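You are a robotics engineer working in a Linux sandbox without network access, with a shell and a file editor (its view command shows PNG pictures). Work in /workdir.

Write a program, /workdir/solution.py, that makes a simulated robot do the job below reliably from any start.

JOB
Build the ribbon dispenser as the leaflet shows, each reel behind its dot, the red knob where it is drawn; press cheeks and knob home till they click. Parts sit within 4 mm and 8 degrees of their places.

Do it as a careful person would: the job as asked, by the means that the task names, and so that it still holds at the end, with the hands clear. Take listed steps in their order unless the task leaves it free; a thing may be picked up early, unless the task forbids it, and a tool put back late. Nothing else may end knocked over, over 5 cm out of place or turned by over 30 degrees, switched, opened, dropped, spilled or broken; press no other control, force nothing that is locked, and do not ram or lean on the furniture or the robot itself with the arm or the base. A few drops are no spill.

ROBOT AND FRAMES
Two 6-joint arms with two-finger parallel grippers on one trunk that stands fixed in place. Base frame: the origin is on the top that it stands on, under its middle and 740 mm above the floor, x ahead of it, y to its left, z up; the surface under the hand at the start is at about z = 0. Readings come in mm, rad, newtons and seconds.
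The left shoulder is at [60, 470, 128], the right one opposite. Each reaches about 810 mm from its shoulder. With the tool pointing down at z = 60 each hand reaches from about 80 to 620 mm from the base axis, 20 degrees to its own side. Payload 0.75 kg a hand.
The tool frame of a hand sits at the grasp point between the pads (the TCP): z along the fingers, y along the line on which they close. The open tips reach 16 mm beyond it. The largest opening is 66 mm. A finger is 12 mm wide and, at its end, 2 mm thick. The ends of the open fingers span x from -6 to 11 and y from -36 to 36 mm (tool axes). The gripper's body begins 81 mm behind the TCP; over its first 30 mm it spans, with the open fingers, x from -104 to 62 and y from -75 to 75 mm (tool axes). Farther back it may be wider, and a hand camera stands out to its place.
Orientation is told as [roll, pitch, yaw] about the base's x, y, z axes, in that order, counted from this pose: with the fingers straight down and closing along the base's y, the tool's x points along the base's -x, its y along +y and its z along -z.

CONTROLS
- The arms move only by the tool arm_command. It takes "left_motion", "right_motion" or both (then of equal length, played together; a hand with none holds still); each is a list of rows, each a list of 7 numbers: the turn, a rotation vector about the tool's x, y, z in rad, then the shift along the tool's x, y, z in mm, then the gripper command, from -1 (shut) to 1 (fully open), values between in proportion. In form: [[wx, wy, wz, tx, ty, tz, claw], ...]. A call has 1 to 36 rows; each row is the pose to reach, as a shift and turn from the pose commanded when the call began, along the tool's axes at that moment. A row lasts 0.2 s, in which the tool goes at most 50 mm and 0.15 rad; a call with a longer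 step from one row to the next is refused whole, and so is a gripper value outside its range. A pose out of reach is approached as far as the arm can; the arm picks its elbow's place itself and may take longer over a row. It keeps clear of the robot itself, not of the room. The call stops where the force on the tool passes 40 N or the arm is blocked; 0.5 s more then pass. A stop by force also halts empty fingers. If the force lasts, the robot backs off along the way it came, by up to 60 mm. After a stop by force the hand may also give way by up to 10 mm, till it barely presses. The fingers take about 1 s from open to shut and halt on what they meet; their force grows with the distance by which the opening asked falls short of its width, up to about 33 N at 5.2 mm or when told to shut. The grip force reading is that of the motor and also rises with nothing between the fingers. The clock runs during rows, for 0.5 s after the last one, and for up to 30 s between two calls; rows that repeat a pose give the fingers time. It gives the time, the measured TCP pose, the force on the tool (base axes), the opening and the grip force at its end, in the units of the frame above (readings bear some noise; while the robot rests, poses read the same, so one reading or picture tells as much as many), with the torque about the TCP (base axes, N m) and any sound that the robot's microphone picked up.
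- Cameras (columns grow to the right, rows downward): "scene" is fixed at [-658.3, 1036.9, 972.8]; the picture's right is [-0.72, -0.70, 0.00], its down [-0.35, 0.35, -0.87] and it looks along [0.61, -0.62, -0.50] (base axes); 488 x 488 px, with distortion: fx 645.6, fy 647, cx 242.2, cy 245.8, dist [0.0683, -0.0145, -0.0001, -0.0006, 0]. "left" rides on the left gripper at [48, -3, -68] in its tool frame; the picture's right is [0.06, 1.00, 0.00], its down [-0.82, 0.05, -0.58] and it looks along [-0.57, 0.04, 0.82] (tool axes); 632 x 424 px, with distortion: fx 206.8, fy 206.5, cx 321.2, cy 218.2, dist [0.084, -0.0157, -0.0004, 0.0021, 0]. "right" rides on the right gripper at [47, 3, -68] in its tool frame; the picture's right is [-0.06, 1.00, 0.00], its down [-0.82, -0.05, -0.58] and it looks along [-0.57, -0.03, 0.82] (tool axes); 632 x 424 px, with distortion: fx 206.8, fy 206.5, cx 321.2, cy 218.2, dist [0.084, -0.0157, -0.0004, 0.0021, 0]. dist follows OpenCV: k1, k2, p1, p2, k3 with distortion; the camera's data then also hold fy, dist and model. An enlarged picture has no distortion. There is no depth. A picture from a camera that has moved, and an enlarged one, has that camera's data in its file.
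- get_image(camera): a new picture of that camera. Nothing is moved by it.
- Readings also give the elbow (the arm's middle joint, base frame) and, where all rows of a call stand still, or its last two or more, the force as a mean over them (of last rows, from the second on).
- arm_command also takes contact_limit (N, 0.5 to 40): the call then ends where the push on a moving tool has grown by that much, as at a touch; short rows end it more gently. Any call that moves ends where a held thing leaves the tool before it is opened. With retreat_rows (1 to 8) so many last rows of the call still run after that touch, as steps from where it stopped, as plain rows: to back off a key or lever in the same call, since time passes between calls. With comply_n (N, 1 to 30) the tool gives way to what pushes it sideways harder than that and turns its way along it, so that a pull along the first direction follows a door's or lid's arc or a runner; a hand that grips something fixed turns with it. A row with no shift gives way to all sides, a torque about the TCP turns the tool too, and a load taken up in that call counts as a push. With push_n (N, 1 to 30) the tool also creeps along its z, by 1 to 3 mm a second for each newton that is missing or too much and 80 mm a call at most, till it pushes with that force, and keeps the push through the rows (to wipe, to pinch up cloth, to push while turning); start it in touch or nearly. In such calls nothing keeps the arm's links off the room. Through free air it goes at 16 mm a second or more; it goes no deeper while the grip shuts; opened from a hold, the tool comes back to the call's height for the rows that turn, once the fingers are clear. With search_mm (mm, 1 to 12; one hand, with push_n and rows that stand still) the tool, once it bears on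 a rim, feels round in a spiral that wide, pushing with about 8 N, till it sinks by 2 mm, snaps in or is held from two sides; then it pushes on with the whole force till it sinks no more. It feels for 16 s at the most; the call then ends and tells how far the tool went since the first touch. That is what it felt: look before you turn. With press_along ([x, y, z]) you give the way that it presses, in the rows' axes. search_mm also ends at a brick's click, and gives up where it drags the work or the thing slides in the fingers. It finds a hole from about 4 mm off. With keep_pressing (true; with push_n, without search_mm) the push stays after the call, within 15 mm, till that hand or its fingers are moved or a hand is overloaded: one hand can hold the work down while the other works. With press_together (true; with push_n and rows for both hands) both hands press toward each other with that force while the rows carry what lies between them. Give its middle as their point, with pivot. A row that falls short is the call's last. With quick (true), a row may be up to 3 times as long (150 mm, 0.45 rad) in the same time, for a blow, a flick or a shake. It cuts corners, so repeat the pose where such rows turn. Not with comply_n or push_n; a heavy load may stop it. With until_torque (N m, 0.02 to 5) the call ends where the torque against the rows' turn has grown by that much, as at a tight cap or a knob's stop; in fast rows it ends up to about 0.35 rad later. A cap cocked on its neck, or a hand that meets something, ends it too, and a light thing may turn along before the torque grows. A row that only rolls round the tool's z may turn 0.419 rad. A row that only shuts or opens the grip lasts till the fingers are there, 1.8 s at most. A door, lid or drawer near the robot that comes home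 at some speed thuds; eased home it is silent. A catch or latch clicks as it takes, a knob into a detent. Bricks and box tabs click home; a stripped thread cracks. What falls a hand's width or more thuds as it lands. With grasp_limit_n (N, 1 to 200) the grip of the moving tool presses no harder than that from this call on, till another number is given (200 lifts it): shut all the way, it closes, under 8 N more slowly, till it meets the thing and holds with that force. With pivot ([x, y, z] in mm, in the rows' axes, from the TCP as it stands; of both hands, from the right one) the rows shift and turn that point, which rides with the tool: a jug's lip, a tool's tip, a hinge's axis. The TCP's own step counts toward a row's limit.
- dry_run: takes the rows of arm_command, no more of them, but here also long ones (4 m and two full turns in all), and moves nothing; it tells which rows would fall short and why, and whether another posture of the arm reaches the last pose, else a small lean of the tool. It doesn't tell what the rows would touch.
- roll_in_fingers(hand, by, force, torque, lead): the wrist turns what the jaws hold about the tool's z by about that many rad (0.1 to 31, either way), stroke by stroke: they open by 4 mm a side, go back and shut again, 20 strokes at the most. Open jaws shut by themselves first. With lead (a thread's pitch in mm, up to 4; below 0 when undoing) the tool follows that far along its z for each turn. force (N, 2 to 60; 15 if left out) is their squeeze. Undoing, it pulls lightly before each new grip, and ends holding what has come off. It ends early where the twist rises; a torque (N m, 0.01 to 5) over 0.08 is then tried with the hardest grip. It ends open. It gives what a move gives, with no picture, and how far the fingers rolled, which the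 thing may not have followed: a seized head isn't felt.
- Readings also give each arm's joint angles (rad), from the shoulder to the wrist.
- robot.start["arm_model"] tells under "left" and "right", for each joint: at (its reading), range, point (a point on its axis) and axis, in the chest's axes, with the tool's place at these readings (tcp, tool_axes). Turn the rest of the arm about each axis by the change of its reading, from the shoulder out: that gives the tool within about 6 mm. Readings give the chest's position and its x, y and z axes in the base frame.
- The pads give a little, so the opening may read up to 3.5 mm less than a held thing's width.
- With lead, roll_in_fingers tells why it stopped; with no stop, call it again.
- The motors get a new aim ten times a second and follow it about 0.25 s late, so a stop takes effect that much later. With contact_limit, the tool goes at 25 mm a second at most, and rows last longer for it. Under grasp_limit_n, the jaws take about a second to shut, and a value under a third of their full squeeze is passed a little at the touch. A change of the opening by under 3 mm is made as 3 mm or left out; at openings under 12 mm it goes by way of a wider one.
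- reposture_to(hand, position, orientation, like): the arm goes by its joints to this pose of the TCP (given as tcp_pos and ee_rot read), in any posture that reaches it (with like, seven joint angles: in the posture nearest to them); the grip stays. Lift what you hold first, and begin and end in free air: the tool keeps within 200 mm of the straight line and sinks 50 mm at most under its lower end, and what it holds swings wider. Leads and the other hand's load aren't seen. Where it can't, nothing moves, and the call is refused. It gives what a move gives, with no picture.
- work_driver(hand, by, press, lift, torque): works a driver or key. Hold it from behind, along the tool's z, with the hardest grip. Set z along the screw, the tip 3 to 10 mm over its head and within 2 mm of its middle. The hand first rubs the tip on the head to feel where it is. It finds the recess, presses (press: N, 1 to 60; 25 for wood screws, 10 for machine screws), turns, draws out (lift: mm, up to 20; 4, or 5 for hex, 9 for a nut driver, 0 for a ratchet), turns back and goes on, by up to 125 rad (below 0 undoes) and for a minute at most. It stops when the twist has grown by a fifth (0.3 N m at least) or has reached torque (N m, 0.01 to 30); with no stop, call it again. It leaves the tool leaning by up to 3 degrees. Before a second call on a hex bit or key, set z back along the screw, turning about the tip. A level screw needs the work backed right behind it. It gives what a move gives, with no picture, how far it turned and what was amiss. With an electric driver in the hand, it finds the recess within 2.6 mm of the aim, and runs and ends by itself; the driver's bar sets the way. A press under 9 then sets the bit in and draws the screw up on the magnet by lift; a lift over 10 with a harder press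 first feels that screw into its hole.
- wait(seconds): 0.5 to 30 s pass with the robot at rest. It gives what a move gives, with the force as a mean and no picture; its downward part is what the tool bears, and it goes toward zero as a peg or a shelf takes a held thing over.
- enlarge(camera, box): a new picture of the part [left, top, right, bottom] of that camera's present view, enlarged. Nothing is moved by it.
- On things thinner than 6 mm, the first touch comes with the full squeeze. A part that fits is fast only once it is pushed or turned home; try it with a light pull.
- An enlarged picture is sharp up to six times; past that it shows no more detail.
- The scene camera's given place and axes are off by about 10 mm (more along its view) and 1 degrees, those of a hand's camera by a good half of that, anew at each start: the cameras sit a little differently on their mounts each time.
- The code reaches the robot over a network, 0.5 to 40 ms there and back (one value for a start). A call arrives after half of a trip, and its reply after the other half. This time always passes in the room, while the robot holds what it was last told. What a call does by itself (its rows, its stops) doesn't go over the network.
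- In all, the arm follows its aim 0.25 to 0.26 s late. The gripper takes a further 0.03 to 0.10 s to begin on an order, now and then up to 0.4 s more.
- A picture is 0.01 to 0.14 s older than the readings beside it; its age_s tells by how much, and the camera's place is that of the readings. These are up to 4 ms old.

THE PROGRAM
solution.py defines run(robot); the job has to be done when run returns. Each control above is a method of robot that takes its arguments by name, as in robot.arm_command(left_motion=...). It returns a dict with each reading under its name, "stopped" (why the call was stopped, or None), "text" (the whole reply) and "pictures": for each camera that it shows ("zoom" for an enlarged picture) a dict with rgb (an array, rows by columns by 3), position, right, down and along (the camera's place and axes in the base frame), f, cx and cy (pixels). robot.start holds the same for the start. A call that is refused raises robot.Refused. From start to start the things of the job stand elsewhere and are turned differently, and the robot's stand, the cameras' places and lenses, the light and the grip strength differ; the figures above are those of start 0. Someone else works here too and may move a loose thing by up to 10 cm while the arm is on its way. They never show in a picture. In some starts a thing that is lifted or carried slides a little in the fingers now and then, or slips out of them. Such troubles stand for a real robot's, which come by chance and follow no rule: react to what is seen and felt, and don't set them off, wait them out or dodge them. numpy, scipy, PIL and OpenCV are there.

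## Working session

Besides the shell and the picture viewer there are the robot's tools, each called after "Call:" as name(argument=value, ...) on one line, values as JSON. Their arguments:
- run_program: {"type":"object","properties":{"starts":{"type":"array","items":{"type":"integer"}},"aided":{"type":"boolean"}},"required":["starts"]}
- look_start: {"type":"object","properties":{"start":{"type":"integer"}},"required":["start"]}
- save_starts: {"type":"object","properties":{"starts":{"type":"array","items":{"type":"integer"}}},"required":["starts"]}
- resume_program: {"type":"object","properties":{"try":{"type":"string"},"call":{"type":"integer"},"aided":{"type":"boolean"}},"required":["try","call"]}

Start 0 reads:
time_s: 0.0
left_tcp_pos: [307.9, 174.8, 271.5]
left_ee_rot: [0.016, 0.014, -0.003]
left_ft_force: [0.1, 0.6, 0.5]
left_moment: [-0.02, 0.01, -0.02]
left_width: 66.1
left_grip_force: 0.0
left_joint angles: [0.873, 0.119, 0.0, 1.278, 0.0, 1.768, 0.869]
left_elbow: [120.9, 397.9, 419.0]
right_tcp_pos: [277.3, -74.2, 257.6]
right_ee_rot: [-0.019, 0.012, 0.01]
right_ft_force: [0.8, 0.5, -0.2]
right_moment: [-0.02, 0.02, 0.02]
right_width: 66.1
right_grip_force: 0.1
right_joint angles: [1.068, 0.374, 0.0, 0.956, 0.002, 1.834, 1.058]
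right_elbow: [140.3, -325.0, 386.2]
chest position: [-0.1, -0.1, 128.0]
chest axes: [[1.0, 0.0004, 0.0], [-0.0004, 1.0, 0.0], [0.0, 0.0, 1.0]]
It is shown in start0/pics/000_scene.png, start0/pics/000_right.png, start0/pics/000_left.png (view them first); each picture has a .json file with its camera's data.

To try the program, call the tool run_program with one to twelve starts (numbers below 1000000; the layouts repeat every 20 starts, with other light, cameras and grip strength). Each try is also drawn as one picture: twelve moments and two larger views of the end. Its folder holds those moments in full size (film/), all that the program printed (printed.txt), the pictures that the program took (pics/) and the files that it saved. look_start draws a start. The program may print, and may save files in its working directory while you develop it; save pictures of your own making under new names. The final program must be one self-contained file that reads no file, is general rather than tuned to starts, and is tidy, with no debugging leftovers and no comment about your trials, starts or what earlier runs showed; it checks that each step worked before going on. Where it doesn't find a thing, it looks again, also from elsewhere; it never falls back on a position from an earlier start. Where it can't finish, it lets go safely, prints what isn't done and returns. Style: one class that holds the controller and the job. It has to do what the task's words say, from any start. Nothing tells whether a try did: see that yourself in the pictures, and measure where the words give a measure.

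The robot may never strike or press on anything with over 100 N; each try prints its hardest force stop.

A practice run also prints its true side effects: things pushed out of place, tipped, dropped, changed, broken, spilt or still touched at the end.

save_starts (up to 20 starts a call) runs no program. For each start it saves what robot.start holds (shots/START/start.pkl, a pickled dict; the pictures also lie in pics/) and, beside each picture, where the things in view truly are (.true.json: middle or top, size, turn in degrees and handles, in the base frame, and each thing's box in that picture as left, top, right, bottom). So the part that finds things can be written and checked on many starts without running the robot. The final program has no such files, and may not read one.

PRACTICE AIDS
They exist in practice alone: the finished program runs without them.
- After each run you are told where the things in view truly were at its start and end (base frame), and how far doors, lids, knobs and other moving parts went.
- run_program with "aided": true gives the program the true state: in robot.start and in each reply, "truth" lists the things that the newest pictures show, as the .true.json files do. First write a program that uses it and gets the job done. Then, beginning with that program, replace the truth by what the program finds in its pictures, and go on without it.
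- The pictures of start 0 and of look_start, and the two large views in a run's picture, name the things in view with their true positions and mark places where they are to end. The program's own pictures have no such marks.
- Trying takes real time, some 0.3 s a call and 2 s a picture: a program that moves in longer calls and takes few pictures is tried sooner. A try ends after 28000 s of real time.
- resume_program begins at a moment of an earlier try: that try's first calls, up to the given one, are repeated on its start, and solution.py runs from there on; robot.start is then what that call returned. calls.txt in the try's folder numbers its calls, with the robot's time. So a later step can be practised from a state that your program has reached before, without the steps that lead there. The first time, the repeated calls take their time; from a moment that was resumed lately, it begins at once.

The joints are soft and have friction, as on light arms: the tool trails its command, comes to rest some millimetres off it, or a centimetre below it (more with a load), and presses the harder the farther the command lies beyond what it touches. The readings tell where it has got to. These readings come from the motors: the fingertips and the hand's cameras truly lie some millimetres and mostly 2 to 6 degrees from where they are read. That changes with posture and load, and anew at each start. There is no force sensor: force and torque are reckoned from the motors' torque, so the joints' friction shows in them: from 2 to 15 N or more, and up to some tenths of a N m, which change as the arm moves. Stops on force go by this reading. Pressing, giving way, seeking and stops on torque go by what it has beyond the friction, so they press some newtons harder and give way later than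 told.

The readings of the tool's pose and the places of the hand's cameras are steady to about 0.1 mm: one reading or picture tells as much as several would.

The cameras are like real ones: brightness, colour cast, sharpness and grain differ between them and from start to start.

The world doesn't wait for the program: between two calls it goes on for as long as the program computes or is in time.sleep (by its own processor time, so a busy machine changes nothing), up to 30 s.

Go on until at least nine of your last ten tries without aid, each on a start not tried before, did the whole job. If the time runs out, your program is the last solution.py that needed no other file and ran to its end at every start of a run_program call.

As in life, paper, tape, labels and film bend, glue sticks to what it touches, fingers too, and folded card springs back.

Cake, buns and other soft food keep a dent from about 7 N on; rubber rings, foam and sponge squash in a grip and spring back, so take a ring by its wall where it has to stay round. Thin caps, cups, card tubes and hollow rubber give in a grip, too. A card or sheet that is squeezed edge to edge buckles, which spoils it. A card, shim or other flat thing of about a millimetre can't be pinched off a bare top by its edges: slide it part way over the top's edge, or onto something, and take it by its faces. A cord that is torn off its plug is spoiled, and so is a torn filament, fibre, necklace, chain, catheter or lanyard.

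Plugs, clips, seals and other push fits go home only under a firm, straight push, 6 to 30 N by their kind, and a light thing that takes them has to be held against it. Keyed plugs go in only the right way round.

```bash
cd /workdir; ls -laR . | head -50; nproc; free -g; python3 -c "import sys, numpy, scipy, cv2, PIL; print(sys.version, numpy.__version__, scipy.__version__, cv2.__version__, PIL.__version__)"
```

```text
.:
total 16
drwxr-xr-x  4 agent agent 4096 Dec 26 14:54 .
drwxr-xr-x 22 root  root  4096 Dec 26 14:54 ..
drwxr-xr-x  2 agent agent 4096 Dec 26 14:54 pics
drwxr-xr-x  3 agent agent 4096 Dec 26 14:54 start0

./pics:
total 8
drwxr-xr-x 2 agent agent 4096 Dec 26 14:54 .
drwxr-xr-x 4 agent agent 4096 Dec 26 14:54 ..

./start0:
total 12
drwxr-xr-x 3 agent agent 4096 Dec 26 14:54 .
drwxr-xr-x 4 agent agent 4096 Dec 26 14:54 ..
drwxr-xr-x 2 agent agent 4096 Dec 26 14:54 pics

./start0/pics:
total 1164
drwxr-xr-x 2 agent agent   4096 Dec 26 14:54 .
drwxr-xr-x 3 agent agent   4096 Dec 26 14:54 ..
-rw-r--r-- 1 agent agent    273 Jan  1  1970 000_left.json
-rw-r--r-- 1 agent agent 413580 Jan  1  1970 000_left.png
-rw-r--r-- 1 agent agent    275 Jan  1  1970 000_right.json
-rw-r--r-- 1 agent agent 336918 Jan  1  1970 000_right.png
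-rw-r--r-- 1 agent agent    277 Jan  1  1970 000_scene.json
-rw-r--r-- 1 agent agent 415418 Jan  1  1970 000_scene.png
2
               total        used        free      shared  buff/cache   available
Mem:               3           0           3           0           0           3
Swap:              0           0           0
3.13.15 (main, Aug  5 2026, 12:25:43) [GCC 15.3.0] 2.3.5 1.16.1 4.12.0 12.3.0
```

View /workdir/start0/pics/000_scene.png

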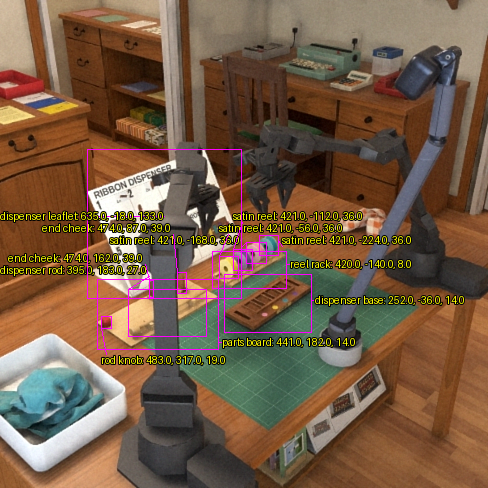

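View /workdir/start0/pics/000_right.png

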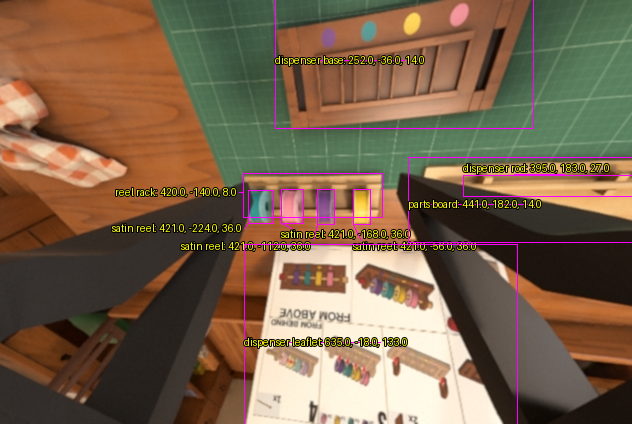

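View /workdir/start0/pics/000_left.png

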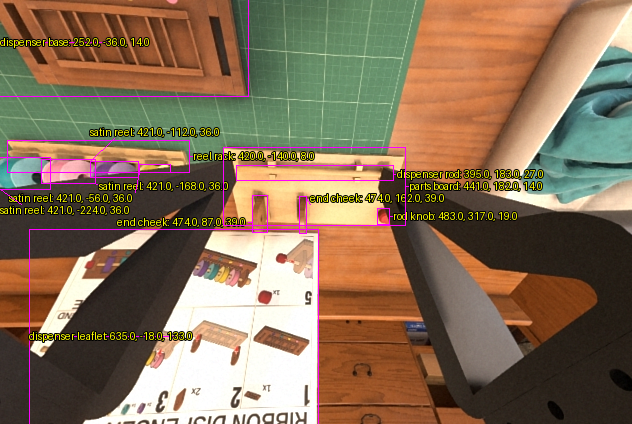

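Call:
save_starts(starts=[0,1,2,3,4,5,6,7,8,9,10,11,12,13,14,15,16,17,18,19])

```text
shots/0: start.pkl, pics/000_scene.true.json, pics/000_right.true.json, pics/000_left.true.json
shots/1: start.pkl, pics/000_scene.true.json, pics/000_right.true.json, pics/000_left.true.json
shots/2: start.pkl, pics/000_scene.true.json, pics/000_right.true.json, pics/000_left.true.json
shots/3: start.pkl, pics/000_scene.true.json, pics/000_right.true.json, pics/000_left.true.json
shots/4: start.pkl, pics/000_scene.true.json, pics/000_right.true.json, pics/000_left.true.json
shots/5: start.pkl, pics/000_scene.true.json, pics/000_right.true.json, pics/000_left.true.json
shots/6: start.pkl, pics/000_scene.true.json, pics/000_right.true.json, pics/000_left.true.json
shots/7: start.pkl, pics/000_scene.true.json, pics/000_right.true.json, pics/000_left.true.json
shots/8: start.pkl, pics/000_scene.true.json, pics/000_right.true.json, pics/000_left.true.json
shots/9: start.pkl, pics/000_scene.true.json, pics/000_right.true.json, pics/000_left.true.json
shots/10: start.pkl, pics/000_scene.true.json, pics/000_right.true.json, pics/000_left.true.json
shots/11: start.pkl, pics/000_scene.true.json, pics/000_right.true.json, pics/000_left.true.json
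shots/12: start.pkl, pics/000_scene.true.json, pics/000_right.true.json, pics/000_left.true.json
shots/13: start.pkl, pics/000_scene.true.json, pics/000_right.true.json, pics/000_left.true.json
shots/14: start.pkl, pics/000_scene.true.json, pics/000_right.true.json, pics/000_left.true.json
shots/15: start.pkl, pics/000_scene.true.json, pics/000_right.true.json, pics/000_left.true.json
shots/16: start.pkl, pics/000_scene.true.json, pics/000_right.true.json, pics/000_left.true.json
shots/17: start.pkl, pics/000_scene.true.json, pics/000_right.true.json, pics/000_left.true.json
shots/18: start.pkl, pics/000_scene.true.json, pics/000_right.true.json, pics/000_left.true.json
shots/19: start.pkl, pics/000_scene.true.json, pics/000_right.true.json, pics/000_left.true.json
```

```bash
cd /workdir; cat start0/pics/*.json; ls -R shots | head -40
```

```text
{"position": [259.7, 170.9, 340.2], "right": [-0.0564, 0.9983, 0.0179], "down": [0.8247, 0.0365, 0.5644], "along": [0.5627, 0.0466, -0.8253], "f": 206.8, "cx": 321.2, "cy": 218.2, "fy": 206.5, "dist": [0.084, -0.0157, -0.0004, 0.0021, 0], "model": "radial", "age_s": 0.033}{"position": [231.2, -70.4, 327.3], "right": [0.0488, 0.9986, -0.0197], "down": [0.8238, -0.0291, 0.5662], "along": [0.5648, -0.0439, -0.8241], "f": 206.8, "cx": 321.2, "cy": 218.2, "fy": 206.5, "dist": [0.084, -0.0157, -0.0004, 0.0021, 0], "model": "radial", "age_s": 0.042}{"position": [-658.3, 1036.9, 972.8], "right": [-0.716, -0.6981, 0.0], "down": [-0.3456, 0.3545, -0.8689], "along": [0.6065, -0.6221, -0.4951], "f": 645.6, "cx": 242.2, "cy": 245.8, "fy": 647.0, "dist": [0.0683, -0.0145, -0.0001, -0.0006, 0], "model": "radial", "age_s": 0.062}shots:
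0
1
10
11
12
13
14
15
16
17
18
19
2
3
4
5
6
7
8
9

shots/0:
pics
start.pkl

shots/0/pics:
000_left.json
000_left.png
000_left.true.json
000_right.json
000_right.png
000_right.true.json
000_scene.json
000_scene.png
000_scene.true.json

shots/1:
pics
start.pkl
```

```bash
cd /workdir; cat shots/0/pics/000_scene.true.json; echo; python3 -c "
import pickle
d=pickle.load(open('shots/0/start.pkl','rb'))
for k,v in d.items():
    if k=='pictures':
        for c,p in v.items(): print(c,{a:(b if a!='rgb' else b.shape) for a,b in p.items()})
    else: print(k,':',v)
"
```

```text
{"time_s": 0.0, "things": [{"name": "dispenser base", "centre": [252.0, -36.0, 14.0], "size": [240.0, 97.0, 28.0], "yaw": -88.0, "tilt": 0, "foot_top_z": [0.0, 28.0], "box": [224, 274, 311, 332]}, {"name": "satin reel", "centre": [421.0, -168.0, 36.0], "size": [56.0, 56.0, 22.0], "yaw": -180.0, "tilt": 90, "foot_top_z": [7.0, 65.0], "box": [246, 242, 266, 263]}, {"name": "satin reel", "centre": [421.0, -56.0, 36.0], "size": [56.0, 56.0, 22.0], "yaw": -180.0, "tilt": 90, "foot_top_z": [7.0, 65.0], "box": [219, 256, 238, 278]}, {"name": "satin reel", "centre": [421.0, -224.0, 36.0], "size": [56.0, 56.0, 22.0], "yaw": -180.0, "tilt": 90, "foot_top_z": [7.0, 65.0], "box": [259, 235, 278, 255]}, {"name": "satin reel", "centre": [421.0, -112.0, 36.0], "size": [56.0, 56.0, 22.0], "yaw": -180.0, "tilt": 90, "foot_top_z": [7.0, 65.0], "box": [233, 249, 252, 270]}, {"name": "dispenser rod", "centre": [395.0, 183.0, 27.0], "size": [22.0, 22.0, 248.0], "yaw": 0.0, "tilt": 90, "foot_top_z": [14.0, 40.0], "box": [128, 289, 206, 336]}, {"name": "end cheek", "centre": [474.0, 162.0, 39.0], "size": [10.0, 50.0, 62.0], "yaw": -90.0, "tilt": 0, "foot_top_z": [8.0, 70.0], "box": [149, 280, 153, 297]}, {"name": "end cheek",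 "centre": [474.0, 87.0, 39.0], "size": [10.0, 50.0, 62.0], "yaw": -90.0, "tilt": 0, "foot_top_z": [8.0, 70.0], "box": [177, 272, 186, 293]}, {"name": "rod knob", "centre": [483.0, 317.0, 19.0], "size": [24.0, 24.0, 21.0], "yaw": 104.0, "tilt": 0, "foot_top_z": [8.0, 29.0], "box": [101, 316, 111, 328]}, {"name": "reel rack", "centre": [420.0, -140.0, 8.0], "size": [230.0, 80.0, 16.0], "yaw": -90.0, "tilt": 0, "foot_top_z": [0.0, 16.0], "box": [212, 251, 286, 288]}, {"name": "parts board", "centre": [441.0, 182.0, 14.0], "size": [290.0, 140.0, 27.0], "yaw": -90.0, "tilt": 0, "foot_top_z": [0.0, 27.0], "box": [97, 279, 218, 349]}, {"name": "dispenser leaflet", "centre": [635.0, -18.0, 133.0], "size": [420.0, 193.0, 265.0], "yaw": -90.0, "tilt": 0, "foot_top_z": [0.0, 265.0], "box": [87, 149, 241, 298]}]}
stopped : None
text : time_s: 0.0
left_tcp_pos: [307.9, 174.8, 271.5]
left_ee_rot: [0.016, 0.014, -0.003]
left_ft_force: [0.1, 0.6, 0.5]
left_moment: [-0.02, 0.01, -0.02]
left_width: 66.1
left_grip_force: 0.0
left_joint angles: [0.873, 0.119, 0.0, 1.278, 0.0, 1.768, 0.869]
left_elbow: [120.9, 397.9, 419.0]
right_tcp_pos: [277.3, -74.2, 257.6]
right_ee_rot: [-0.019, 0.012, 0.01]
right_ft_force: [0.8, 0.5, -0.2]
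right_moment: [-0.02, 0.02, 0.02]
right_width: 66.1
right_grip_force: 0.1
right_joint angles: [1.068, 0.374, 0.0, 0.956, 0.002, 1.834, 1.058]
right_elbow: [140.3, -325.0, 386.2]
chest position: [-0.1, -0.1, 128.0]
chest axes: [[1.0, 0.0004, 0.0], [-0.0004, 1.0, 0.0], [0.0, 0.0, 1.0]]
time_s : 0.0
left_tcp_pos : [307.9, 174.8, 271.5]
left_ee_rot : [0.016, 0.014, -0.003]
left_ft_force : [0.1, 0.6, 0.5]
left_moment : [-0.02, 0.01, -0.02]
left_width : 66.1
left_grip_force : 0.0
left_joint angles : [0.873, 0.119, 0.0, 1.278, 0.0, 1.768, 0.869]
left_elbow : [120.9, 397.9, 419.0]
right_tcp_pos : [277.3, -74.2, 257.6]
right_ee_rot : [-0.019, 0.012, 0.01]
right_ft_force : [0.8, 0.5, -0.2]
right_moment : [-0.02, 0.02, 0.02]
right_width : 66.1
right_grip_force : 0.1
right_joint angles : [1.068, 0.374, 0.0, 0.956, 0.002, 1.834, 1.058]
right_elbow : [140.3, -325.0, 386.2]
chest position : [-0.1, -0.1, 128.0]
chest axes : [[1.0, 0.0004, 0.0], [-0.0004, 1.0, 0.0], [0.0, 0.0, 1.0]]
scene {'position': array([-658.3, 1036.9,  972.8]), 'right': array([-0.716 , -0.6981,  0.    ]), 'down': array([-0.3456,  0.3545, -0.8689]), 'along': array([ 0.6065, -0.6221, -0.4951]), 'f': 645.6, 'cx': 242.2, 'cy': 245.8, 'fy': 647.0, 'dist': array([ 0.0683, -0.0145, -0.0001, -0.0006,  0.    ]), 'model': 'radial', 'age_s': 0.062, 'rgb': (488, 488, 3)}
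right {'position': array([231.2, -70.4, 327.3]), 'right': array([ 0.0488,  0.9986, -0.0197]), 'down': array([ 0.8238, -0.0291,  0.5662]), 'along': array([ 0.5648, -0.0439, -0.8241]), 'f': 206.8, 'cx': 321.2, 'cy': 218.2, 'fy': 206.5, 'dist': array([ 0.084 , -0.0157, -0.0004,  0.0021,  0.    ]), 'model': 'radial', 'age_s': 0.042, 'rgb': (424, 632, 3)}
left {'position': array([259.7, 170.9, 340.2]), 'right': array([-0.0564,  0.9983,  0.0179]), 'down': array([0.8247, 0.0365, 0.5644]), 'along': array([ 0.5627,  0.0466, -0.8253]), 'f': 206.8, 'cx': 321.2, 'cy': 218.2, 'fy': 206.5, 'dist': array([ 0.084 , -0.0157, -0.0004,  0.0021,  0.    ]), 'model': 'radial', 'age_s': 0.033, 'rgb': (424, 632, 3)}
arm_model : {'left': {'at': [0.87301, 0.11833, 0.0, 1.27758, 0.00035, 1.76732, 0.86848], 'range': [[-3.05433, 3.05433], [-1.81514, 1.22173], [0.0, 0.0], [0.03491, 3.10669], [-3.05433, 3.05433], [-1.8326, 2.19911], [-3.05433, 3.05433]], 'point': [[60.0, 470.0, -48.0], [60.0, 470.0, 0.0], [60.0, 470.0, 0.0], [120.8, 397.5, 290.9], [247.3, 246.6, 325.7], [310.6, 171.2, 343.1], [309.1, 172.9, 238.4]], 'axis': [[0.0, 0.0, -1.0], [0.7662, 0.6426, 0.0], [0.0, 0.0, 0.0], [0.7662, 0.6426, 0.0], [-0.6328, 0.7545, -0.174], [0.7663, 0.6425, -0.0003], [0.0142, -0.0164, 0.9998]], 'slides': [False, False, False, False, False, False, False], 'tcp': [307.8, 174.5, 143.4], 'tool_axes': [[-0.9999, 0.0036, 0.0134], [0.0039, 0.9999, 0.0164], [-0.0134, 0.0164, -0.9998]]}, 'right': {'at': [1.06814, 0.37367, 0.0, 0.95592, 0.00157, 1.83469, 1.05749], 'range': [[-3.05433, 3.05433], [-1.81514, 1.22173], [0.0, 0.0], [0.03491, 3.10669], [-3.05433, 3.05433], [-1.8326, 2.19911], [-3.05433, 3.05433]], 'point': [[60.0, -470.0, -48.0], [60.0, -470.0, 0.0], [60.0, -470.0, 0.0], [139.5, -325.4, 257.6], [233.0, -155.2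, 305.3], [279.8, -70.1, 329.2], [278.5, -72.2, 224.5]], 'axis': [[0.0, 0.0, 1.0], [-0.8763, 0.4817, 0.0], [0.0, 0.0, 0.0], [-0.8763, 0.4817, 0.0], [0.4678, 0.851, 0.2388], [-0.8765, 0.4814, 0.0014], [-0.0122, -0.0193, -0.9997]], 'slides': [False, False, False, False, False, False, False], 'tcp': [277.4, -74.0, 129.5], 'tool_axes': [[-0.9999, -0.0102, 0.0117], [-0.0104, 0.9998, -0.0192], [-0.0115, -0.0193, -0.9997]]}}
```

```bash
cd /workdir; python3 -c "
import json
for s in range(20):
    T={}
    d=json.load(open(f'shots/{s}/pics/000_scene.true.json'))
    print(s)
    for t in (d if isinstance(d,list) else d.get('things',d)):
        print('   ',{k:v for k,v in t.items() if k!='box'})
" | head -120
```

```text
0
    {'name': 'dispenser base', 'centre': [252.0, -36.0, 14.0], 'size': [240.0, 97.0, 28.0], 'yaw': -88.0, 'tilt': 0, 'foot_top_z': [0.0, 28.0]}
    {'name': 'satin reel', 'centre': [421.0, -168.0, 36.0], 'size': [56.0, 56.0, 22.0], 'yaw': -180.0, 'tilt': 90, 'foot_top_z': [7.0, 65.0]}
    {'name': 'satin reel', 'centre': [421.0, -56.0, 36.0], 'size': [56.0, 56.0, 22.0], 'yaw': -180.0, 'tilt': 90, 'foot_top_z': [7.0, 65.0]}
    {'name': 'satin reel', 'centre': [421.0, -224.0, 36.0], 'size': [56.0, 56.0, 22.0], 'yaw': -180.0, 'tilt': 90, 'foot_top_z': [7.0, 65.0]}
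    {'name': 'satin reel', 'centre': [421.0, -112.0, 36.0], 'size': [56.0, 56.0, 22.0], 'yaw': -180.0, 'tilt': 90, 'foot_top_z': [7.0, 65.0]}
    {'name': 'dispenser rod', 'centre': [395.0, 183.0, 27.0], 'size': [22.0, 22.0, 248.0], 'yaw': 0.0, 'tilt': 90, 'foot_top_z': [14.0, 40.0]}
    {'name': 'end cheek', 'centre': [474.0, 162.0, 39.0], 'size': [10.0, 50.0, 62.0], 'yaw': -90.0, 'tilt': 0, 'foot_top_z': [8.0, 70.0]}
    {'name': 'end cheek', 'centre': [474.0, 87.0, 39.0], 'size': [10.0, 50.0, 62.0], 'yaw': -90.0, 'tilt': 0, 'foot_top_z': [8.0, 70.0]}
    {'name': 'rod knob', 'centre': [483.0, 317.0, 19.0], 'size': [24.0, 24.0, 21.0], 'yaw': 104.0, 'tilt': 0, 'foot_top_z': [8.0, 29.0]}
    {'name': 'reel rack', 'centre': [420.0, -140.0, 8.0], 'size': [230.0, 80.0, 16.0], 'yaw': -90.0, 'tilt': 0, 'foot_top_z': [0.0, 16.0]}
    {'name': 'parts board', 'centre': [441.0, 182.0, 14.0], 'size': [290.0, 140.0, 27.0], 'yaw': -90.0, 'tilt': 0, 'foot_top_z': [0.0, 27.0]}
    {'name': 'dispenser leaflet', 'centre': [635.0, -18.0, 133.0], 'size': [420.0, 193.0, 265.0], 'yaw': -90.0, 'tilt': 0, 'foot_top_z': [0.0, 265.0]}
1
    {'name': 'dispenser base', 'centre': [228.0, -83.0, 14.0], 'size': [240.0, 97.0, 28.0], 'yaw': 68.0, 'tilt': 0, 'foot_top_z': [0.0, 28.0]}
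    {'name': 'satin reel', 'centre': [421.0, -218.0, 36.0], 'size': [56.0, 56.0, 22.0], 'yaw': 180.0, 'tilt': 90, 'foot_top_z': [7.0, 65.0]}
    {'name': 'satin reel', 'centre': [421.0, -106.0, 36.0], 'size': [56.0, 56.0, 22.0], 'yaw': 180.0, 'tilt': 90, 'foot_top_z': [7.0, 65.0]}
    {'name': 'satin reel', 'centre': [421.0, -274.0, 36.0], 'size': [56.0, 56.0, 22.0], 'yaw': 180.0, 'tilt': 90, 'foot_top_z': [7.0, 65.0]}
    {'name': 'satin reel', 'centre': [421.0, -162.0, 36.0], 'size': [56.0, 56.0, 22.0], 'yaw': 180.0, 'tilt': 90, 'foot_top_z': [7.0, 65.0]}
    {'name': 'dispenser rod', 'centre': [379.0, 138.0, 27.0], 'size': [22.0, 22.0, 248.0], 'yaw': -3.0, 'tilt': 90, 'foot_top_z': [14.0, 40.0]}
    {'name': 'end cheek', 'centre': [457.0, 114.0, 39.0], 'size': [10.0, 50.0, 62.0], 'yaw': -92.0, 'tilt': 0, 'foot_top_z': [8.0, 70.0]}
    {'name': 'end cheek', 'centre': [454.0, 39.0, 39.0], 'size': [10.0, 50.0, 62.0], 'yaw': -92.0, 'tilt': 0, 'foot_top_z': [8.0, 70.0]}
    {'name': 'rod knob', 'centre': [466.0, 157.0, 19.0], 'size': [24.0, 24.0, 21.0], 'yaw': 0.0, 'tilt': 0, 'foot_top_z': [8.0, 29.0]}
    {'name': 'parts board', 'centre': [425.0, 135.0, 14.0], 'size': [290.0, 140.0, 27.0], 'yaw': -92.0, 'tilt': 0, 'foot_top_z': [0.0, 27.0]}
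    {'name': 'reel rack', 'centre': [420.0, -190.0, 8.0], 'size': [230.0, 80.0, 16.0], 'yaw': -90.0, 'tilt': 0, 'foot_top_z': [0.0, 16.0]}
    {'name': 'dispenser leaflet', 'centre': [626.0, -26.0, 133.0], 'size': [420.0, 193.0, 265.0], 'yaw': -92.0, 'tilt': 0, 'foot_top_z': [0.0, 265.0]}
2
    {'name': 'dispenser base', 'centre': [218.0, -37.0, 14.0], 'size': [240.0, 97.0, 28.0], 'yaw': -150.0, 'tilt': 0, 'foot_top_z': [0.0, 28.0]}
    {'name': 'satin reel', 'centre': [421.0, -218.0, 36.0], 'size': [56.0, 56.0, 22.0], 'yaw': -180.0, 'tilt': 90, 'foot_top_z': [7.0, 65.0]}
    {'name': 'satin reel', 'centre': [421.0, -106.0, 36.0], 'size': [56.0, 56.0, 22.0], 'yaw': -180.0, 'tilt': 90, 'foot_top_z': [7.0, 65.0]}
    {'name': 'satin reel', 'centre': [421.0, -274.0, 36.0], 'size': [56.0, 56.0, 22.0], 'yaw': -180.0, 'tilt': 90, 'foot_top_z': [7.0, 65.0]}
    {'name': 'satin reel', 'centre': [421.0, -162.0, 36.0], 'size': [56.0, 56.0, 22.0], 'yaw': -180.0, 'tilt': 90, 'foot_top_z': [7.0, 65.0]}
    {'name': 'dispenser rod', 'centre': [384.0, 141.0, 27.0], 'size': [22.0, 22.0, 248.0], 'yaw': 0.0, 'tilt': 90, 'foot_top_z': [14.0, 40.0]}
    {'name': 'end cheek', 'centre': [463.0, 120.0, 39.0], 'size': [10.0, 50.0, 62.0], 'yaw': -90.0, 'tilt': 0, 'foot_top_z': [8.0, 70.0]}
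    {'name': 'end cheek', 'centre': [463.0, 45.0, 39.0], 'size': [10.0, 50.0, 62.0], 'yaw': -90.0, 'tilt': 0, 'foot_top_z': [8.0, 70.0]}
    {'name': 'rod knob', 'centre': [483.0, 189.0, 19.0], 'size': [24.0, 24.0, 21.0], 'yaw': -2.0, 'tilt': 0, 'foot_top_z': [8.0, 29.0]}
    {'name': 'parts board', 'centre': [430.0, 140.0, 14.0], 'size': [290.0, 140.0, 27.0], 'yaw': -90.0, 'tilt': 0, 'foot_top_z': [0.0, 27.0]}
    {'name': 'reel rack', 'centre': [420.0, -190.0, 8.0], 'size': [230.0, 80.0, 16.0], 'yaw': -90.0, 'tilt': 0, 'foot_top_z': [0.0, 16.0]}
    {'name': 'dispenser leaflet', 'centre': [630.0, -36.0, 133.0], 'size': [420.0, 193.0, 265.0], 'yaw': -89.0, 'tilt': 0, 'foot_top_z': [0.0, 265.0]}
3
    {'name': 'dispenser base', 'centre': [235.0, -66.0, 14.0], 'size': [240.0, 97.0, 28.0], 'yaw': -124.0, 'tilt': 0, 'foot_top_z': [0.0, 28.0]}
    {'name': 'satin reel', 'centre': [421.0, -168.0, 36.0], 'size': [56.0, 56.0, 22.0], 'yaw': 180.0, 'tilt': 90, 'foot_top_z': [7.0, 65.0]}
    {'name': 'satin reel', 'centre': [421.0, -56.0, 36.0], 'size': [56.0, 56.0, 22.0], 'yaw': 180.0, 'tilt': 90, 'foot_top_z': [7.0, 65.0]}
    {'name': 'satin reel', 'centre': [421.0, -224.0, 36.0], 'size': [56.0, 56.0, 22.0], 'yaw': 180.0, 'tilt': 90, 'foot_top_z': [7.0, 65.0]}
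    {'name': 'satin reel', 'centre': [421.0, -112.0, 36.0], 'size': [56.0, 56.0, 22.0], 'yaw': 180.0, 'tilt': 90, 'foot_top_z': [7.0, 65.0]}
    {'name': 'dispenser rod', 'centre': [382.0, 192.0, 27.0], 'size': [22.0, 22.0, 248.0], 'yaw': 0.0, 'tilt': 90, 'foot_top_z': [14.0, 40.0]}
    {'name': 'end cheek', 'centre': [461.0, 171.0, 39.0], 'size': [10.0, 50.0, 62.0], 'yaw': -90.0, 'tilt': 0, 'foot_top_z': [8.0, 70.0]}
    {'name': 'end cheek', 'centre': [461.0, 96.0, 39.0], 'size': [10.0, 50.0, 62.0], 'yaw': -90.0, 'tilt': 0, 'foot_top_z': [8.0, 70.0]}
    {'name': 'rod knob', 'centre': [463.0, 207.0, 19.0], 'size': [24.0, 24.0, 21.0], 'yaw': 154.0, 'tilt': 0, 'foot_top_z': [8.0, 29.0]}
    {'name': 'reel rack', 'centre': [420.0, -140.0, 8.0], 'size': [230.0, 80.0, 16.0], 'yaw': -90.0, 'tilt': 0, 'foot_top_z': [0.0, 16.0]}
    {'name': 'parts board', 'centre': [428.0, 191.0, 14.0], 'size': [290.0, 140.0, 27.0], 'yaw': -90.0, 'tilt': 0, 'foot_top_z': [0.0, 27.0]}
    {'name': 'dispenser leaflet', 'centre': [631.0, -3.0, 133.0], 'size': [420.0, 193.0, 265.0], 'yaw': -92.0, 'tilt': 0, 'foot_top_z': [0.0, 265.0]}
4
    {'name': 'dispenser base', 'centre': [217.0, 68.0, 14.0], 'size': [240.0, 97.0, 28.0], 'yaw': -109.0, 'tilt': 0, 'foot_top_z': [0.0, 28.0]}
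    {'name': 'satin reel', 'centre': [421.0, -218.0, 36.0], 'size': [56.0, 56.0, 22.0], 'yaw': -180.0, 'tilt': 90, 'foot_top_z': [7.0, 65.0]}
    {'name': 'satin reel', 'centre': [421.0, -106.0, 36.0], 'size': [56.0, 56.0, 22.0], 'yaw': -180.0, 'tilt': 90, 'foot_top_z': [7.0, 65.0]}
    {'name': 'satin reel', 'centre': [421.0, -274.0, 36.0], 'size': [56.0, 56.0, 22.0], 'yaw': -180.0, 'tilt': 90, 'foot_top_z': [7.0, 65.0]}
    {'name': 'satin reel', 'centre': [421.0, -162.0, 36.0], 'size': [56.0, 56.0, 22.0], 'yaw': -180.0, 'tilt': 90, 'foot_top_z': [7.0, 65.0]}
    {'name': 'dispenser rod', 'centre': [387.0, 132.0, 27.0], 'size': [22.0, 22.0, 248.0], 'yaw': 3.0, 'tilt': 90, 'foot_top_z': [14.0, 40.0]}
    {'name': 'end cheek', 'centre': [467.0, 115.0, 39.0], 'size': [10.0, 50.0, 62.0], 'yaw': -87.0, 'tilt': 0, 'foot_top_z': [8.0, 70.0]}
    {'name': 'end cheek', 'centre': [471.0, 40.0, 39.0], 'size': [10.0, 50.0, 62.0], 'yaw': -87.0, 'tilt': 0, 'foot_top_z': [8.0, 70.0]}
    {'name': 'rod knob', 'centre': [463.0, 200.0, 19.0], 'size': [24.0, 24.0, 21.0], 'yaw': 93.0, 'tilt': 0, 'foot_top_z': [8.0, 29.0]}
    {'name': 'reel rack', 'centre': [420.0, -190.0, 8.0], 'size': [230.0, 80.0, 16.0], 'yaw': -90.0, 'tilt': 0, 'foot_top_z': [0.0, 16.0]}
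    {'name': 'parts board', 'centre': [433.0, 134.0, 14.0], 'size': [290.0, 140.0, 27.0], 'yaw': -87.0, 'tilt': 0, 'foot_top_z': [0.0, 27.0]}
    {'name': 'dispenser leaflet', 'centre': [629.0, -41.0, 133.0], 'size': [420.0, 193.0, 265.0], 'yaw': -89.0, 'tilt': 0, 'foot_top_z': [0.0, 265.0]}
    {'name': 'teal t-shirt', 'centre': [330.0, 523.0, 36.0], 'corners': [[231.0, 452.0, 8.0], [280.0, 422.0, 8.0], [448.0, 571.0, 12.0], [365.0, 623.0, 6.0]], 'top_z': 115.0, 'own_corners': [[335.0, 444.0, 5.0], [327.0, 516.0, 5.0], [429.0, 572.0, 5.0], [254.0, 468.0, 5.0]], 'lies_open': 0.2, 'neck': [353.0, 607.0, 9.0]}
    {'name': 'washing tub', 'centre': [340.0, 520.0, 35.0], 'size': [285.0, 215.0, 70.0], 'yaw': 0.0, 'tilt': 0, 'foot_top_z': [0.0, 70.0]}
5
    {'name': 'dispenser base', 'centre': [224.0, -116.0, 14.0], 'size': [240.0, 97.0, 28.0], 'yaw': 92.0, 'tilt': 0, 'foot_top_z': [0.0, 28.0]}
    {'name': 'satin reel', 'centre': [421.0, -168.0, 36.0], 'size': [56.0, 56.0, 22.0], 'yaw': 180.0, 'tilt': 90, 'foot_top_z': [7.0, 65.0]}
    {'name': 'satin reel', 'centre': [421.0, -56.0, 36.0], 'size': [56.0, 56.0, 22.0], 'yaw': 180.0, 'tilt': 90, 'foot_top_z': [7.0, 65.0]}
    {'name': 'satin reel', 'centre': [421.0, -224.0, 36.0], 'size': [56.0, 56.0, 22.0], 'yaw': 180.0, 'tilt': 90, 'foot_top_z': [7.0, 65.0]}
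    {'name': 'satin reel', 'centre': [421.0, -112.0, 36.0], 'size': [56.0, 56.0, 22.0], 'yaw': 180.0, 'tilt': 90, 'foot_top_z': [7.0, 65.0]}
    {'name': 'dispenser rod', 'centre': [384.0, 191.0, 27.0], 'size': [22.0, 22.0, 248.0], 'yaw': 0.0, 'tilt': 90, 'foot_top_z': [14.0, 40.0]}
    {'name': 'end cheek', 'centre': [463.0, 170.0, 39.0], 'size': [10.0, 50.0, 62.0], 'yaw': -90.0, 'tilt': 0, 'foot_top_z': [8.0, 70.0]}
    {'name': 'end cheek', 'centre': [463.0, 95.0, 39.0], 'size': [10.0, 50.0, 62.0], 'yaw': -90.0, 'tilt': 0, 'foot_top_z': [8.0, 70.0]}
    {'name': 'rod knob', 'centre': [482.0, 346.0, 14.0], 'size': [24.0, 24.0, 21.0], 'yaw': -82.0, 'tilt': 24, 'foot_top_z': [-1.0, 29.0]}
    {'name': 'reel rack', 'centre': [420.0, -140.0, 8.0], 'size': [230.0, 80.0, 16.0], 'yaw': -90.0, 'tilt': 0, 'foot_top_z': [0.0, 16.0]}
    {'name': 'parts board', 'centre': [430.0, 190.0, 14.0], 'size': [290.0, 140.0, 27.0], 'yaw': -90.0, 'tilt': 0, 'foot_top_z': [0.0, 27.0]}
    {'name': 'dispenser leaflet', 'centre': [628.0, -19.0, 133.0], 'size': [420.0, 193.0, 265.0], 'yaw': -88.0, 'tilt': 0, 'foot_top_z': [0.0, 265.0]}
6
    {'name': 'dispenser base', 'centre': [218.0, -69.0, 14.0], 'size': [240.0, 97.0, 28.0], 'yaw': -102.0, 'tilt': 0, 'foot_top_z': [0.0, 28.0]}
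    {'name': 'satin reel', 'centre': [421.0, -318.0, 36.0], 'size': [56.0, 56.0, 22.0], 'yaw': 180.0, 'tilt': 90, 'foot_top_z': [7.0, 65.0]}
    {'name': 'satin reel', 'centre': [421.0, -206.0, 36.0], 'size': [56.0, 56.0, 22.0], 'yaw': 180.0, 'tilt': 90, 'foot_top_z': [7.0, 65.0]}
    {'name': 'satin reel', 'centre': [421.0, -374.0, 36.0], 'size': [56.0, 56.0, 22.0], 'yaw': 180.0, 'tilt': 90, 'foot_top_z': [7.0, 65.0]}
    {'name': 'satin reel', 'centre': [421.0, -262.0, 36.0], 'size': [56.0, 56.0, 22.0], 'yaw': 180.0, 'tilt': 90, 'foot_top_z': [7.0, 65.0]}
    {'name': 'dispenser rod', 'centre': [377.0, 35.0, 27.0], 'size': [22.0, 22.0, 248.0], 'yaw': 4.0, 'tilt': 90, 'foot_top_z': [14.0, 40.0]}
    {'name': 'end cheek', 'centre': [457.0, 19.0, 39.0], 'size': [10.0, 50.0, 62.0], 'yaw': -86.0, 'tilt': 0, 'foot_top_z': [8.0, 70.0]}
    {'name': 'end cheek', 'centre': [462.0, -56.0, 39.0], 'size': [10.0, 50.0, 62.0], 'yaw': -86.0, 'tilt': 0, 'foot_top_z': [8.0, 70.0]}
    {'name': 'rod knob', 'centre': [463.0, 175.0, 19.0], 'size': [24.0, 24.0, 21.0], 'yaw': -169.0, 'tilt': 0, 'foot_top_z': [8.0, 29.0]}
    {'name': 'reel rack', 'centre': [420.0, -290.0, 8.0], 'size': [230.0, 80.0, 16.0], 'yaw': -90.0, 'tilt': 0, 'foot_top_z': [0.0, 16.0]}
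    {'name': 'parts board', 'centre': [422.0, 37.0, 14.0], 'size': [290.0, 140.0, 27.0], 'yaw': -86.0, 'tilt': 0, 'foot_top_z': [0.0, 27.0]}
    {'name': 'dispenser leaflet', 'centre': [622.0, -143.0, 133.0], 'size': [420.0, 193.0, 265.0], 'yaw': -88.0, 'tilt': 0, 'foot_top_z': [0.0, 265.0]}
    {'name': 'teal t-shirt', 'centre': [331.0, 423.0, 36.0], 'corners': [[231.0, 352.0, 8.0], [280.0, 322.0, 8.0], [448.0, 470.0, 12.0], [366.0, 523.0, 6.0]], 'top_z': 115.0, 'own_corners': [[335.0, 344.0, 5.0], [327.0, 416.0, 5.0], [429.0, 472.0, 5.0], [254.0, 368.0, 5.0]], 'lies_open': 0.2, 'neck': [354.0, 507.0, 9.0]}
    {'name': 'washing tub', 'centre': [340.0, 420.0, 35.0], 'size': [285.0, 215.0, 70.0], 'yaw': 0.0, 'tilt': 0, 'foot_top_z': [0.0, 70.0]}
7
    {'name': 'dispenser base', 'centre': [238.0, -223.0, 14.0], 'size': [240.0, 97.0, 28.0], 'yaw': -167.0, 'tilt': 0, 'foot_top_z': [0.0, 28.0]}
    {'name': 'satin reel', 'centre': [421.0, -318.0, 36.0], 'size': [56.0, 56.0, 22.0], 'yaw': -180.0, 'tilt': 90, 'foot_top_z': [7.0, 65.0]}
    {'name': 'satin reel', 'centre': [421.0, -206.0, 36.0], 'size': [56.0, 56.0, 22.0], 'yaw': -180.0, 'tilt': 90, 'foot_top_z': [7.0, 65.0]}
    {'name': 'satin reel', 'centre': [421.0, -374.0, 36.0], 'size': [56.0, 56.0, 22.0], 'yaw': -180.0, 'tilt': 90, 'foot_top_z': [7.0, 65.0]}
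    {'name': 'satin reel', 'centre': [421.0, -262.0, 36.0], 'size': [56.0, 56.0, 22.0], 'yaw': -180.0, 'tilt': 90, 'foot_top_z': [7.0, 65.0]}
    {'name': 'dispenser rod', 'centre': [383.0, 40.0, 27.0], 'size': [22.0, 22.0, 248.0], 'yaw': -2.0, 'tilt': 90, 'foot_top_z': [14.0, 40.0]}
    {'name': 'end cheek', 'centre': [461.0, 16.0, 39.0], 'size': [10.0, 50.0, 62.0], 'yaw': -92.0, 'tilt': 0, 'foot_top_z': [8.0, 70.0]}
    {'name': 'end cheek', 'centre': [458.0, -59.0, 39.0], 'size': [10.0, 50.0, 62.0], 'yaw': -92.0, 'tilt': 0, 'foot_top_z': [8.0, 70.0]}
    {'name': 'rod knob', 'centre': [477.0, 164.0, 19.0], 'size': [24.0, 24.0, 21.0], 'yaw': -109.0, 'tilt': 0, 'foot_top_z': [8.0, 29.0]}
    {'name': 'parts board', 'centre': [429.0, 37.0, 14.0], 'size': [290.0, 140.0, 27.0], 'yaw': -92.0, 'tilt': 0, 'foot_top_z': [0.0, 27.0]}
    {'name': 'reel rack', 'centre': [420.0, -290.0, 8.0], 'size': [230.0, 80.0, 16.0], 'yaw': -90.0, 'tilt': 0, 'foot_top_z': [0.0, 16.0]}
    {'name': 'dispenser leaflet', 'centre': [630.0, -161.0, 133.0], 'size': [420.0, 193.0, 265.0], 'yaw': -89.0, 'tilt': 0, 'foot_top_z': [0.0, 265.0]}
    {'name': 'teal t-shirt', 'centre': [330.0, 423.0, 36.0], 'corners': [[231.0, 352.0, 8.0], [280.0, 322.0, 8.0], [448.0, 471.0, 12.0], [365.0, 523.0, 6.0]], 'top_z': 115.0, 'own_corners': [[335.0, 344.0, 5.0], [327.0, 416.0, 5.0], [429.0, 472.0, 5.0], [254.0, 368.0, 5.0]], 'lies_open': 0.2, 'neck': [354.0, 507.0, 9.0]}
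8
    {'name': 'dispenser base', 'centre': [237.0, -108.0, 14.0], 'size': [240.0, 97.0, 28.0], 'yaw': -104.0, 'tilt': 0, 'foot_top_z': [0.0, 28.0]}
    {'name': 'satin reel', 'centre': [421.0, -268.0, 36.0], 'size': [56.0, 56.0, 22.0], 'yaw': 180.0, 'tilt': 90, 'foot_top_z': [7.0, 65.0]}
    {'name': 'satin reel', 'centre': [421.0, -156.0, 36.0], 'size': [56.0, 56.0, 22.0], 'yaw': 180.0, 'tilt': 90, 'foot_top_z': [7.0, 65.0]}
    {'name': 'satin reel', 'centre': [421.0, -324.0, 36.0], 'size': [56.0, 56.0, 22.0], 'yaw': 180.0, 'tilt': 90, 'foot_top_z': [7.0, 65.0]}
    {'name': 'satin reel', 'centre': [421.0, -212.0, 36.0], 'size': [56.0, 56.0, 22.0], 'yaw': 180.0, 'tilt': 90, 'foot_top_z': [7.0, 65.0]}
    {'name': 'dispenser rod', 'centre': [394.0, 88.0, 27.0], 'size': [22.0, 22.0, 248.0], 'yaw': -1.0, 'tilt': 90, 'foot_top_z': [14.0, 40.0]}
    {'name': 'end cheek', 'centre': [472.0, 65.0, 39.0], 'size': [10.0, 50.0, 62.0], 'yaw': -91.0, 'tilt': 0, 'foot_top_z': [8.0, 70.0]}
    {'name': 'end cheek', 'centre': [471.0, -10.0, 39.0], 'size': [10.0, 50.0, 62.0], 'yaw': -91.0, 'tilt': 0, 'foot_top_z': [8.0, 70.0]}
    {'name': 'rod knob', 'centre': [482.0, 109.0, 19.0], 'size': [24.0, 24.0, 21.0], 'yaw': -166.0, 'tilt': 0, 'foot_top_z': [8.0, 29.0]}
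    {'name': 'parts board', 'centre': [440.0, 86.0, 14.0], 'size': [290.0, 140.0, 27.0], 'yaw': -91.0, 'tilt': 0, 'foot_top_z': [0.0, 27.0]}Traceback (most recent call last):
  File "<string>", line 8, in <module>
    print('   ',{k:v for k,v in t.items() if k!='box'})
    ~~~~~^^^^^^^^^^^^^^^^^^^^^^^^^^^^^^^^^^^^^^^^^^^^^^
BrokenPipeError: [Errno 32] Broken pipe
```

```bash
cd /workdir; python3 -c "
import json
for s in range(20):
    T={}
    for c in ['scene','left','right']:
      d=json.load(open(f'shots/{s}/pics/000_{c}.true.json'))
      for t in d['things']:
        T.setdefault(t['name'],{})[tuple(t['centre'])]=t
    out=[str(s)]
    for n in ['dispenser base','reel rack','parts board','dispenser rod','rod knob','dispenser leaflet']:
        for t in T.get(n,{}).values(): out.append(n.split()[-1]+str([int(x) for x in t['centre'][:2]])+'%d'%t['yaw']+('/t%d'%t['tilt'] if t['tilt'] not in (0,90) else ''))
    print(' '.join(out), [k for k in T if k not in ['dispenser base','reel rack','parts board','dispenser rod','rod knob','dispenser leaflet','satin reel','end cheek']], len(T['satin reel']))
"
python3 -c "
from PIL import Image
W=Image.new('RGB',(488*4,488*3))
for s in range(12):
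    W.paste(Image.open(f'shots/{s}/pics/000_scene.png'),((s%4)*488,(s//4)*488))
W.save('pics/m0.png')
"
```

```text
0 base[252, -36]-88 rack[420, -140]-90 board[441, 182]-90 rod[395, 183]0 knob[483, 317]104 leaflet[635, -18]-90 [] 4
1 base[228, -83]68 rack[420, -190]-90 board[425, 135]-92 rod[379, 138]-3 knob[466, 157]0 leaflet[626, -26]-92 [] 4
2 base[218, -37]-150 rack[420, -190]-90 board[430, 140]-90 rod[384, 141]0 knob[483, 189]-2 leaflet[630, -36]-89 [] 4
3 base[235, -66]-124 rack[420, -140]-90 board[428, 191]-90 rod[382, 192]0 knob[463, 207]154 leaflet[631, -3]-92 [] 4
4 base[217, 68]-109 rack[420, -190]-90 board[433, 134]-87 rod[387, 132]3 knob[463, 200]93 leaflet[629, -41]-89 ['teal t-shirt', 'washing tub'] 4
5 base[224, -116]92 rack[420, -140]-90 board[430, 190]-90 rod[384, 191]0 knob[482, 346]-82/t24 leaflet[628, -19]-88 [] 4
6 base[218, -69]-102 rack[420, -290]-90 board[422, 37]-86 rod[377, 35]4 knob[463, 175]-169 leaflet[622, -143]-88 ['teal t-shirt', 'washing tub'] 4
7 base[238, -223]-167 rack[420, -290]-90 board[429, 37]-92 rod[383, 40]-2 knob[477, 164]-109 leaflet[630, -161]-89 ['teal t-shirt'] 4
8 base[237, -108]-104 rack[420, -240]-90 board[440, 86]-91 rod[394, 88]-1 knob[482, 109]-166 leaflet[628, -100]-89 ['teal t-shirt', 'washing tub'] 4
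9 base[234, -186]52 rack[420, -240]-90 board[430, 90]-90 rod[384, 91]0 knob[475, 183]27 leaflet[627, 0]-89 ['teal t-shirt', 'washing tub'] 4
10 base[240, -81]102 rack[420, -290]-90 board[430, 40]-90 rod[384, 41]0 knob[483, 167]-48 leaflet[620, -256]-92 ['teal t-shirt', 'washing tub'] 4
11 base[277, -35]-83 rack[420, -140]-90 board[430, 190]-90 rod[384, 191]0 knob[469, 291]-80 leaflet[626, 7]-89 ['teal t-shirt', 'washing tub'] 4
12 base[224, 39]-86 rack[420, -190]-90 board[434, 139]-90 rod[388, 140]0 knob[466, 240]-56 leaflet[630, -39]-89 ['teal t-shirt'] 4
13 base[253, -42]-102 rack[420, -190]-90 board[430, 140]-90 rod[384, 141]0 knob[461, 222]75 leaflet[623, -50]-88 ['teal t-shirt', 'washing tub'] 4
14 base[244, -75]-104 rack[420, -290]-90 board[430, 40]-90 rod[384, 41]0 knob[461, 173]-129 leaflet[618, -81]-91 ['teal t-shirt', 'washing tub'] 4
15 base[229, -47]76 rack[420, -140]-90 board[430, 190]-90 rod[384, 191]0 knob[465, 321]32 leaflet[623, 4]-87 ['teal t-shirt', 'washing tub'] 4
16 base[224, -20]79 rack[420, -190]-90 board[430, 140]-90 rod[384, 141]0 knob[461, 248]102 leaflet[622, -45]-93 ['checked napkin', 'teal t-shirt', 'washing tub'] 4
17 base[285, -221]92 rack[420, -240]-90 board[430, 90]-90 rod[384, 91]0 leaflet[620, -75]-90 [] 4
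18 base[261, -53]108 rack[420, -140]-90 board[430, 190]-90 rod[384, 191]0 knob[470, 310]94 leaflet[631, -6]-89 [] 4
19 base[235, -258]2 rack[420, -290]-90 rod[374, 33]0 knob[471, 135]-29 leaflet[624, -152]-88 ['teal t-shirt', 'washing tub', 'checked napkin'] 4
```

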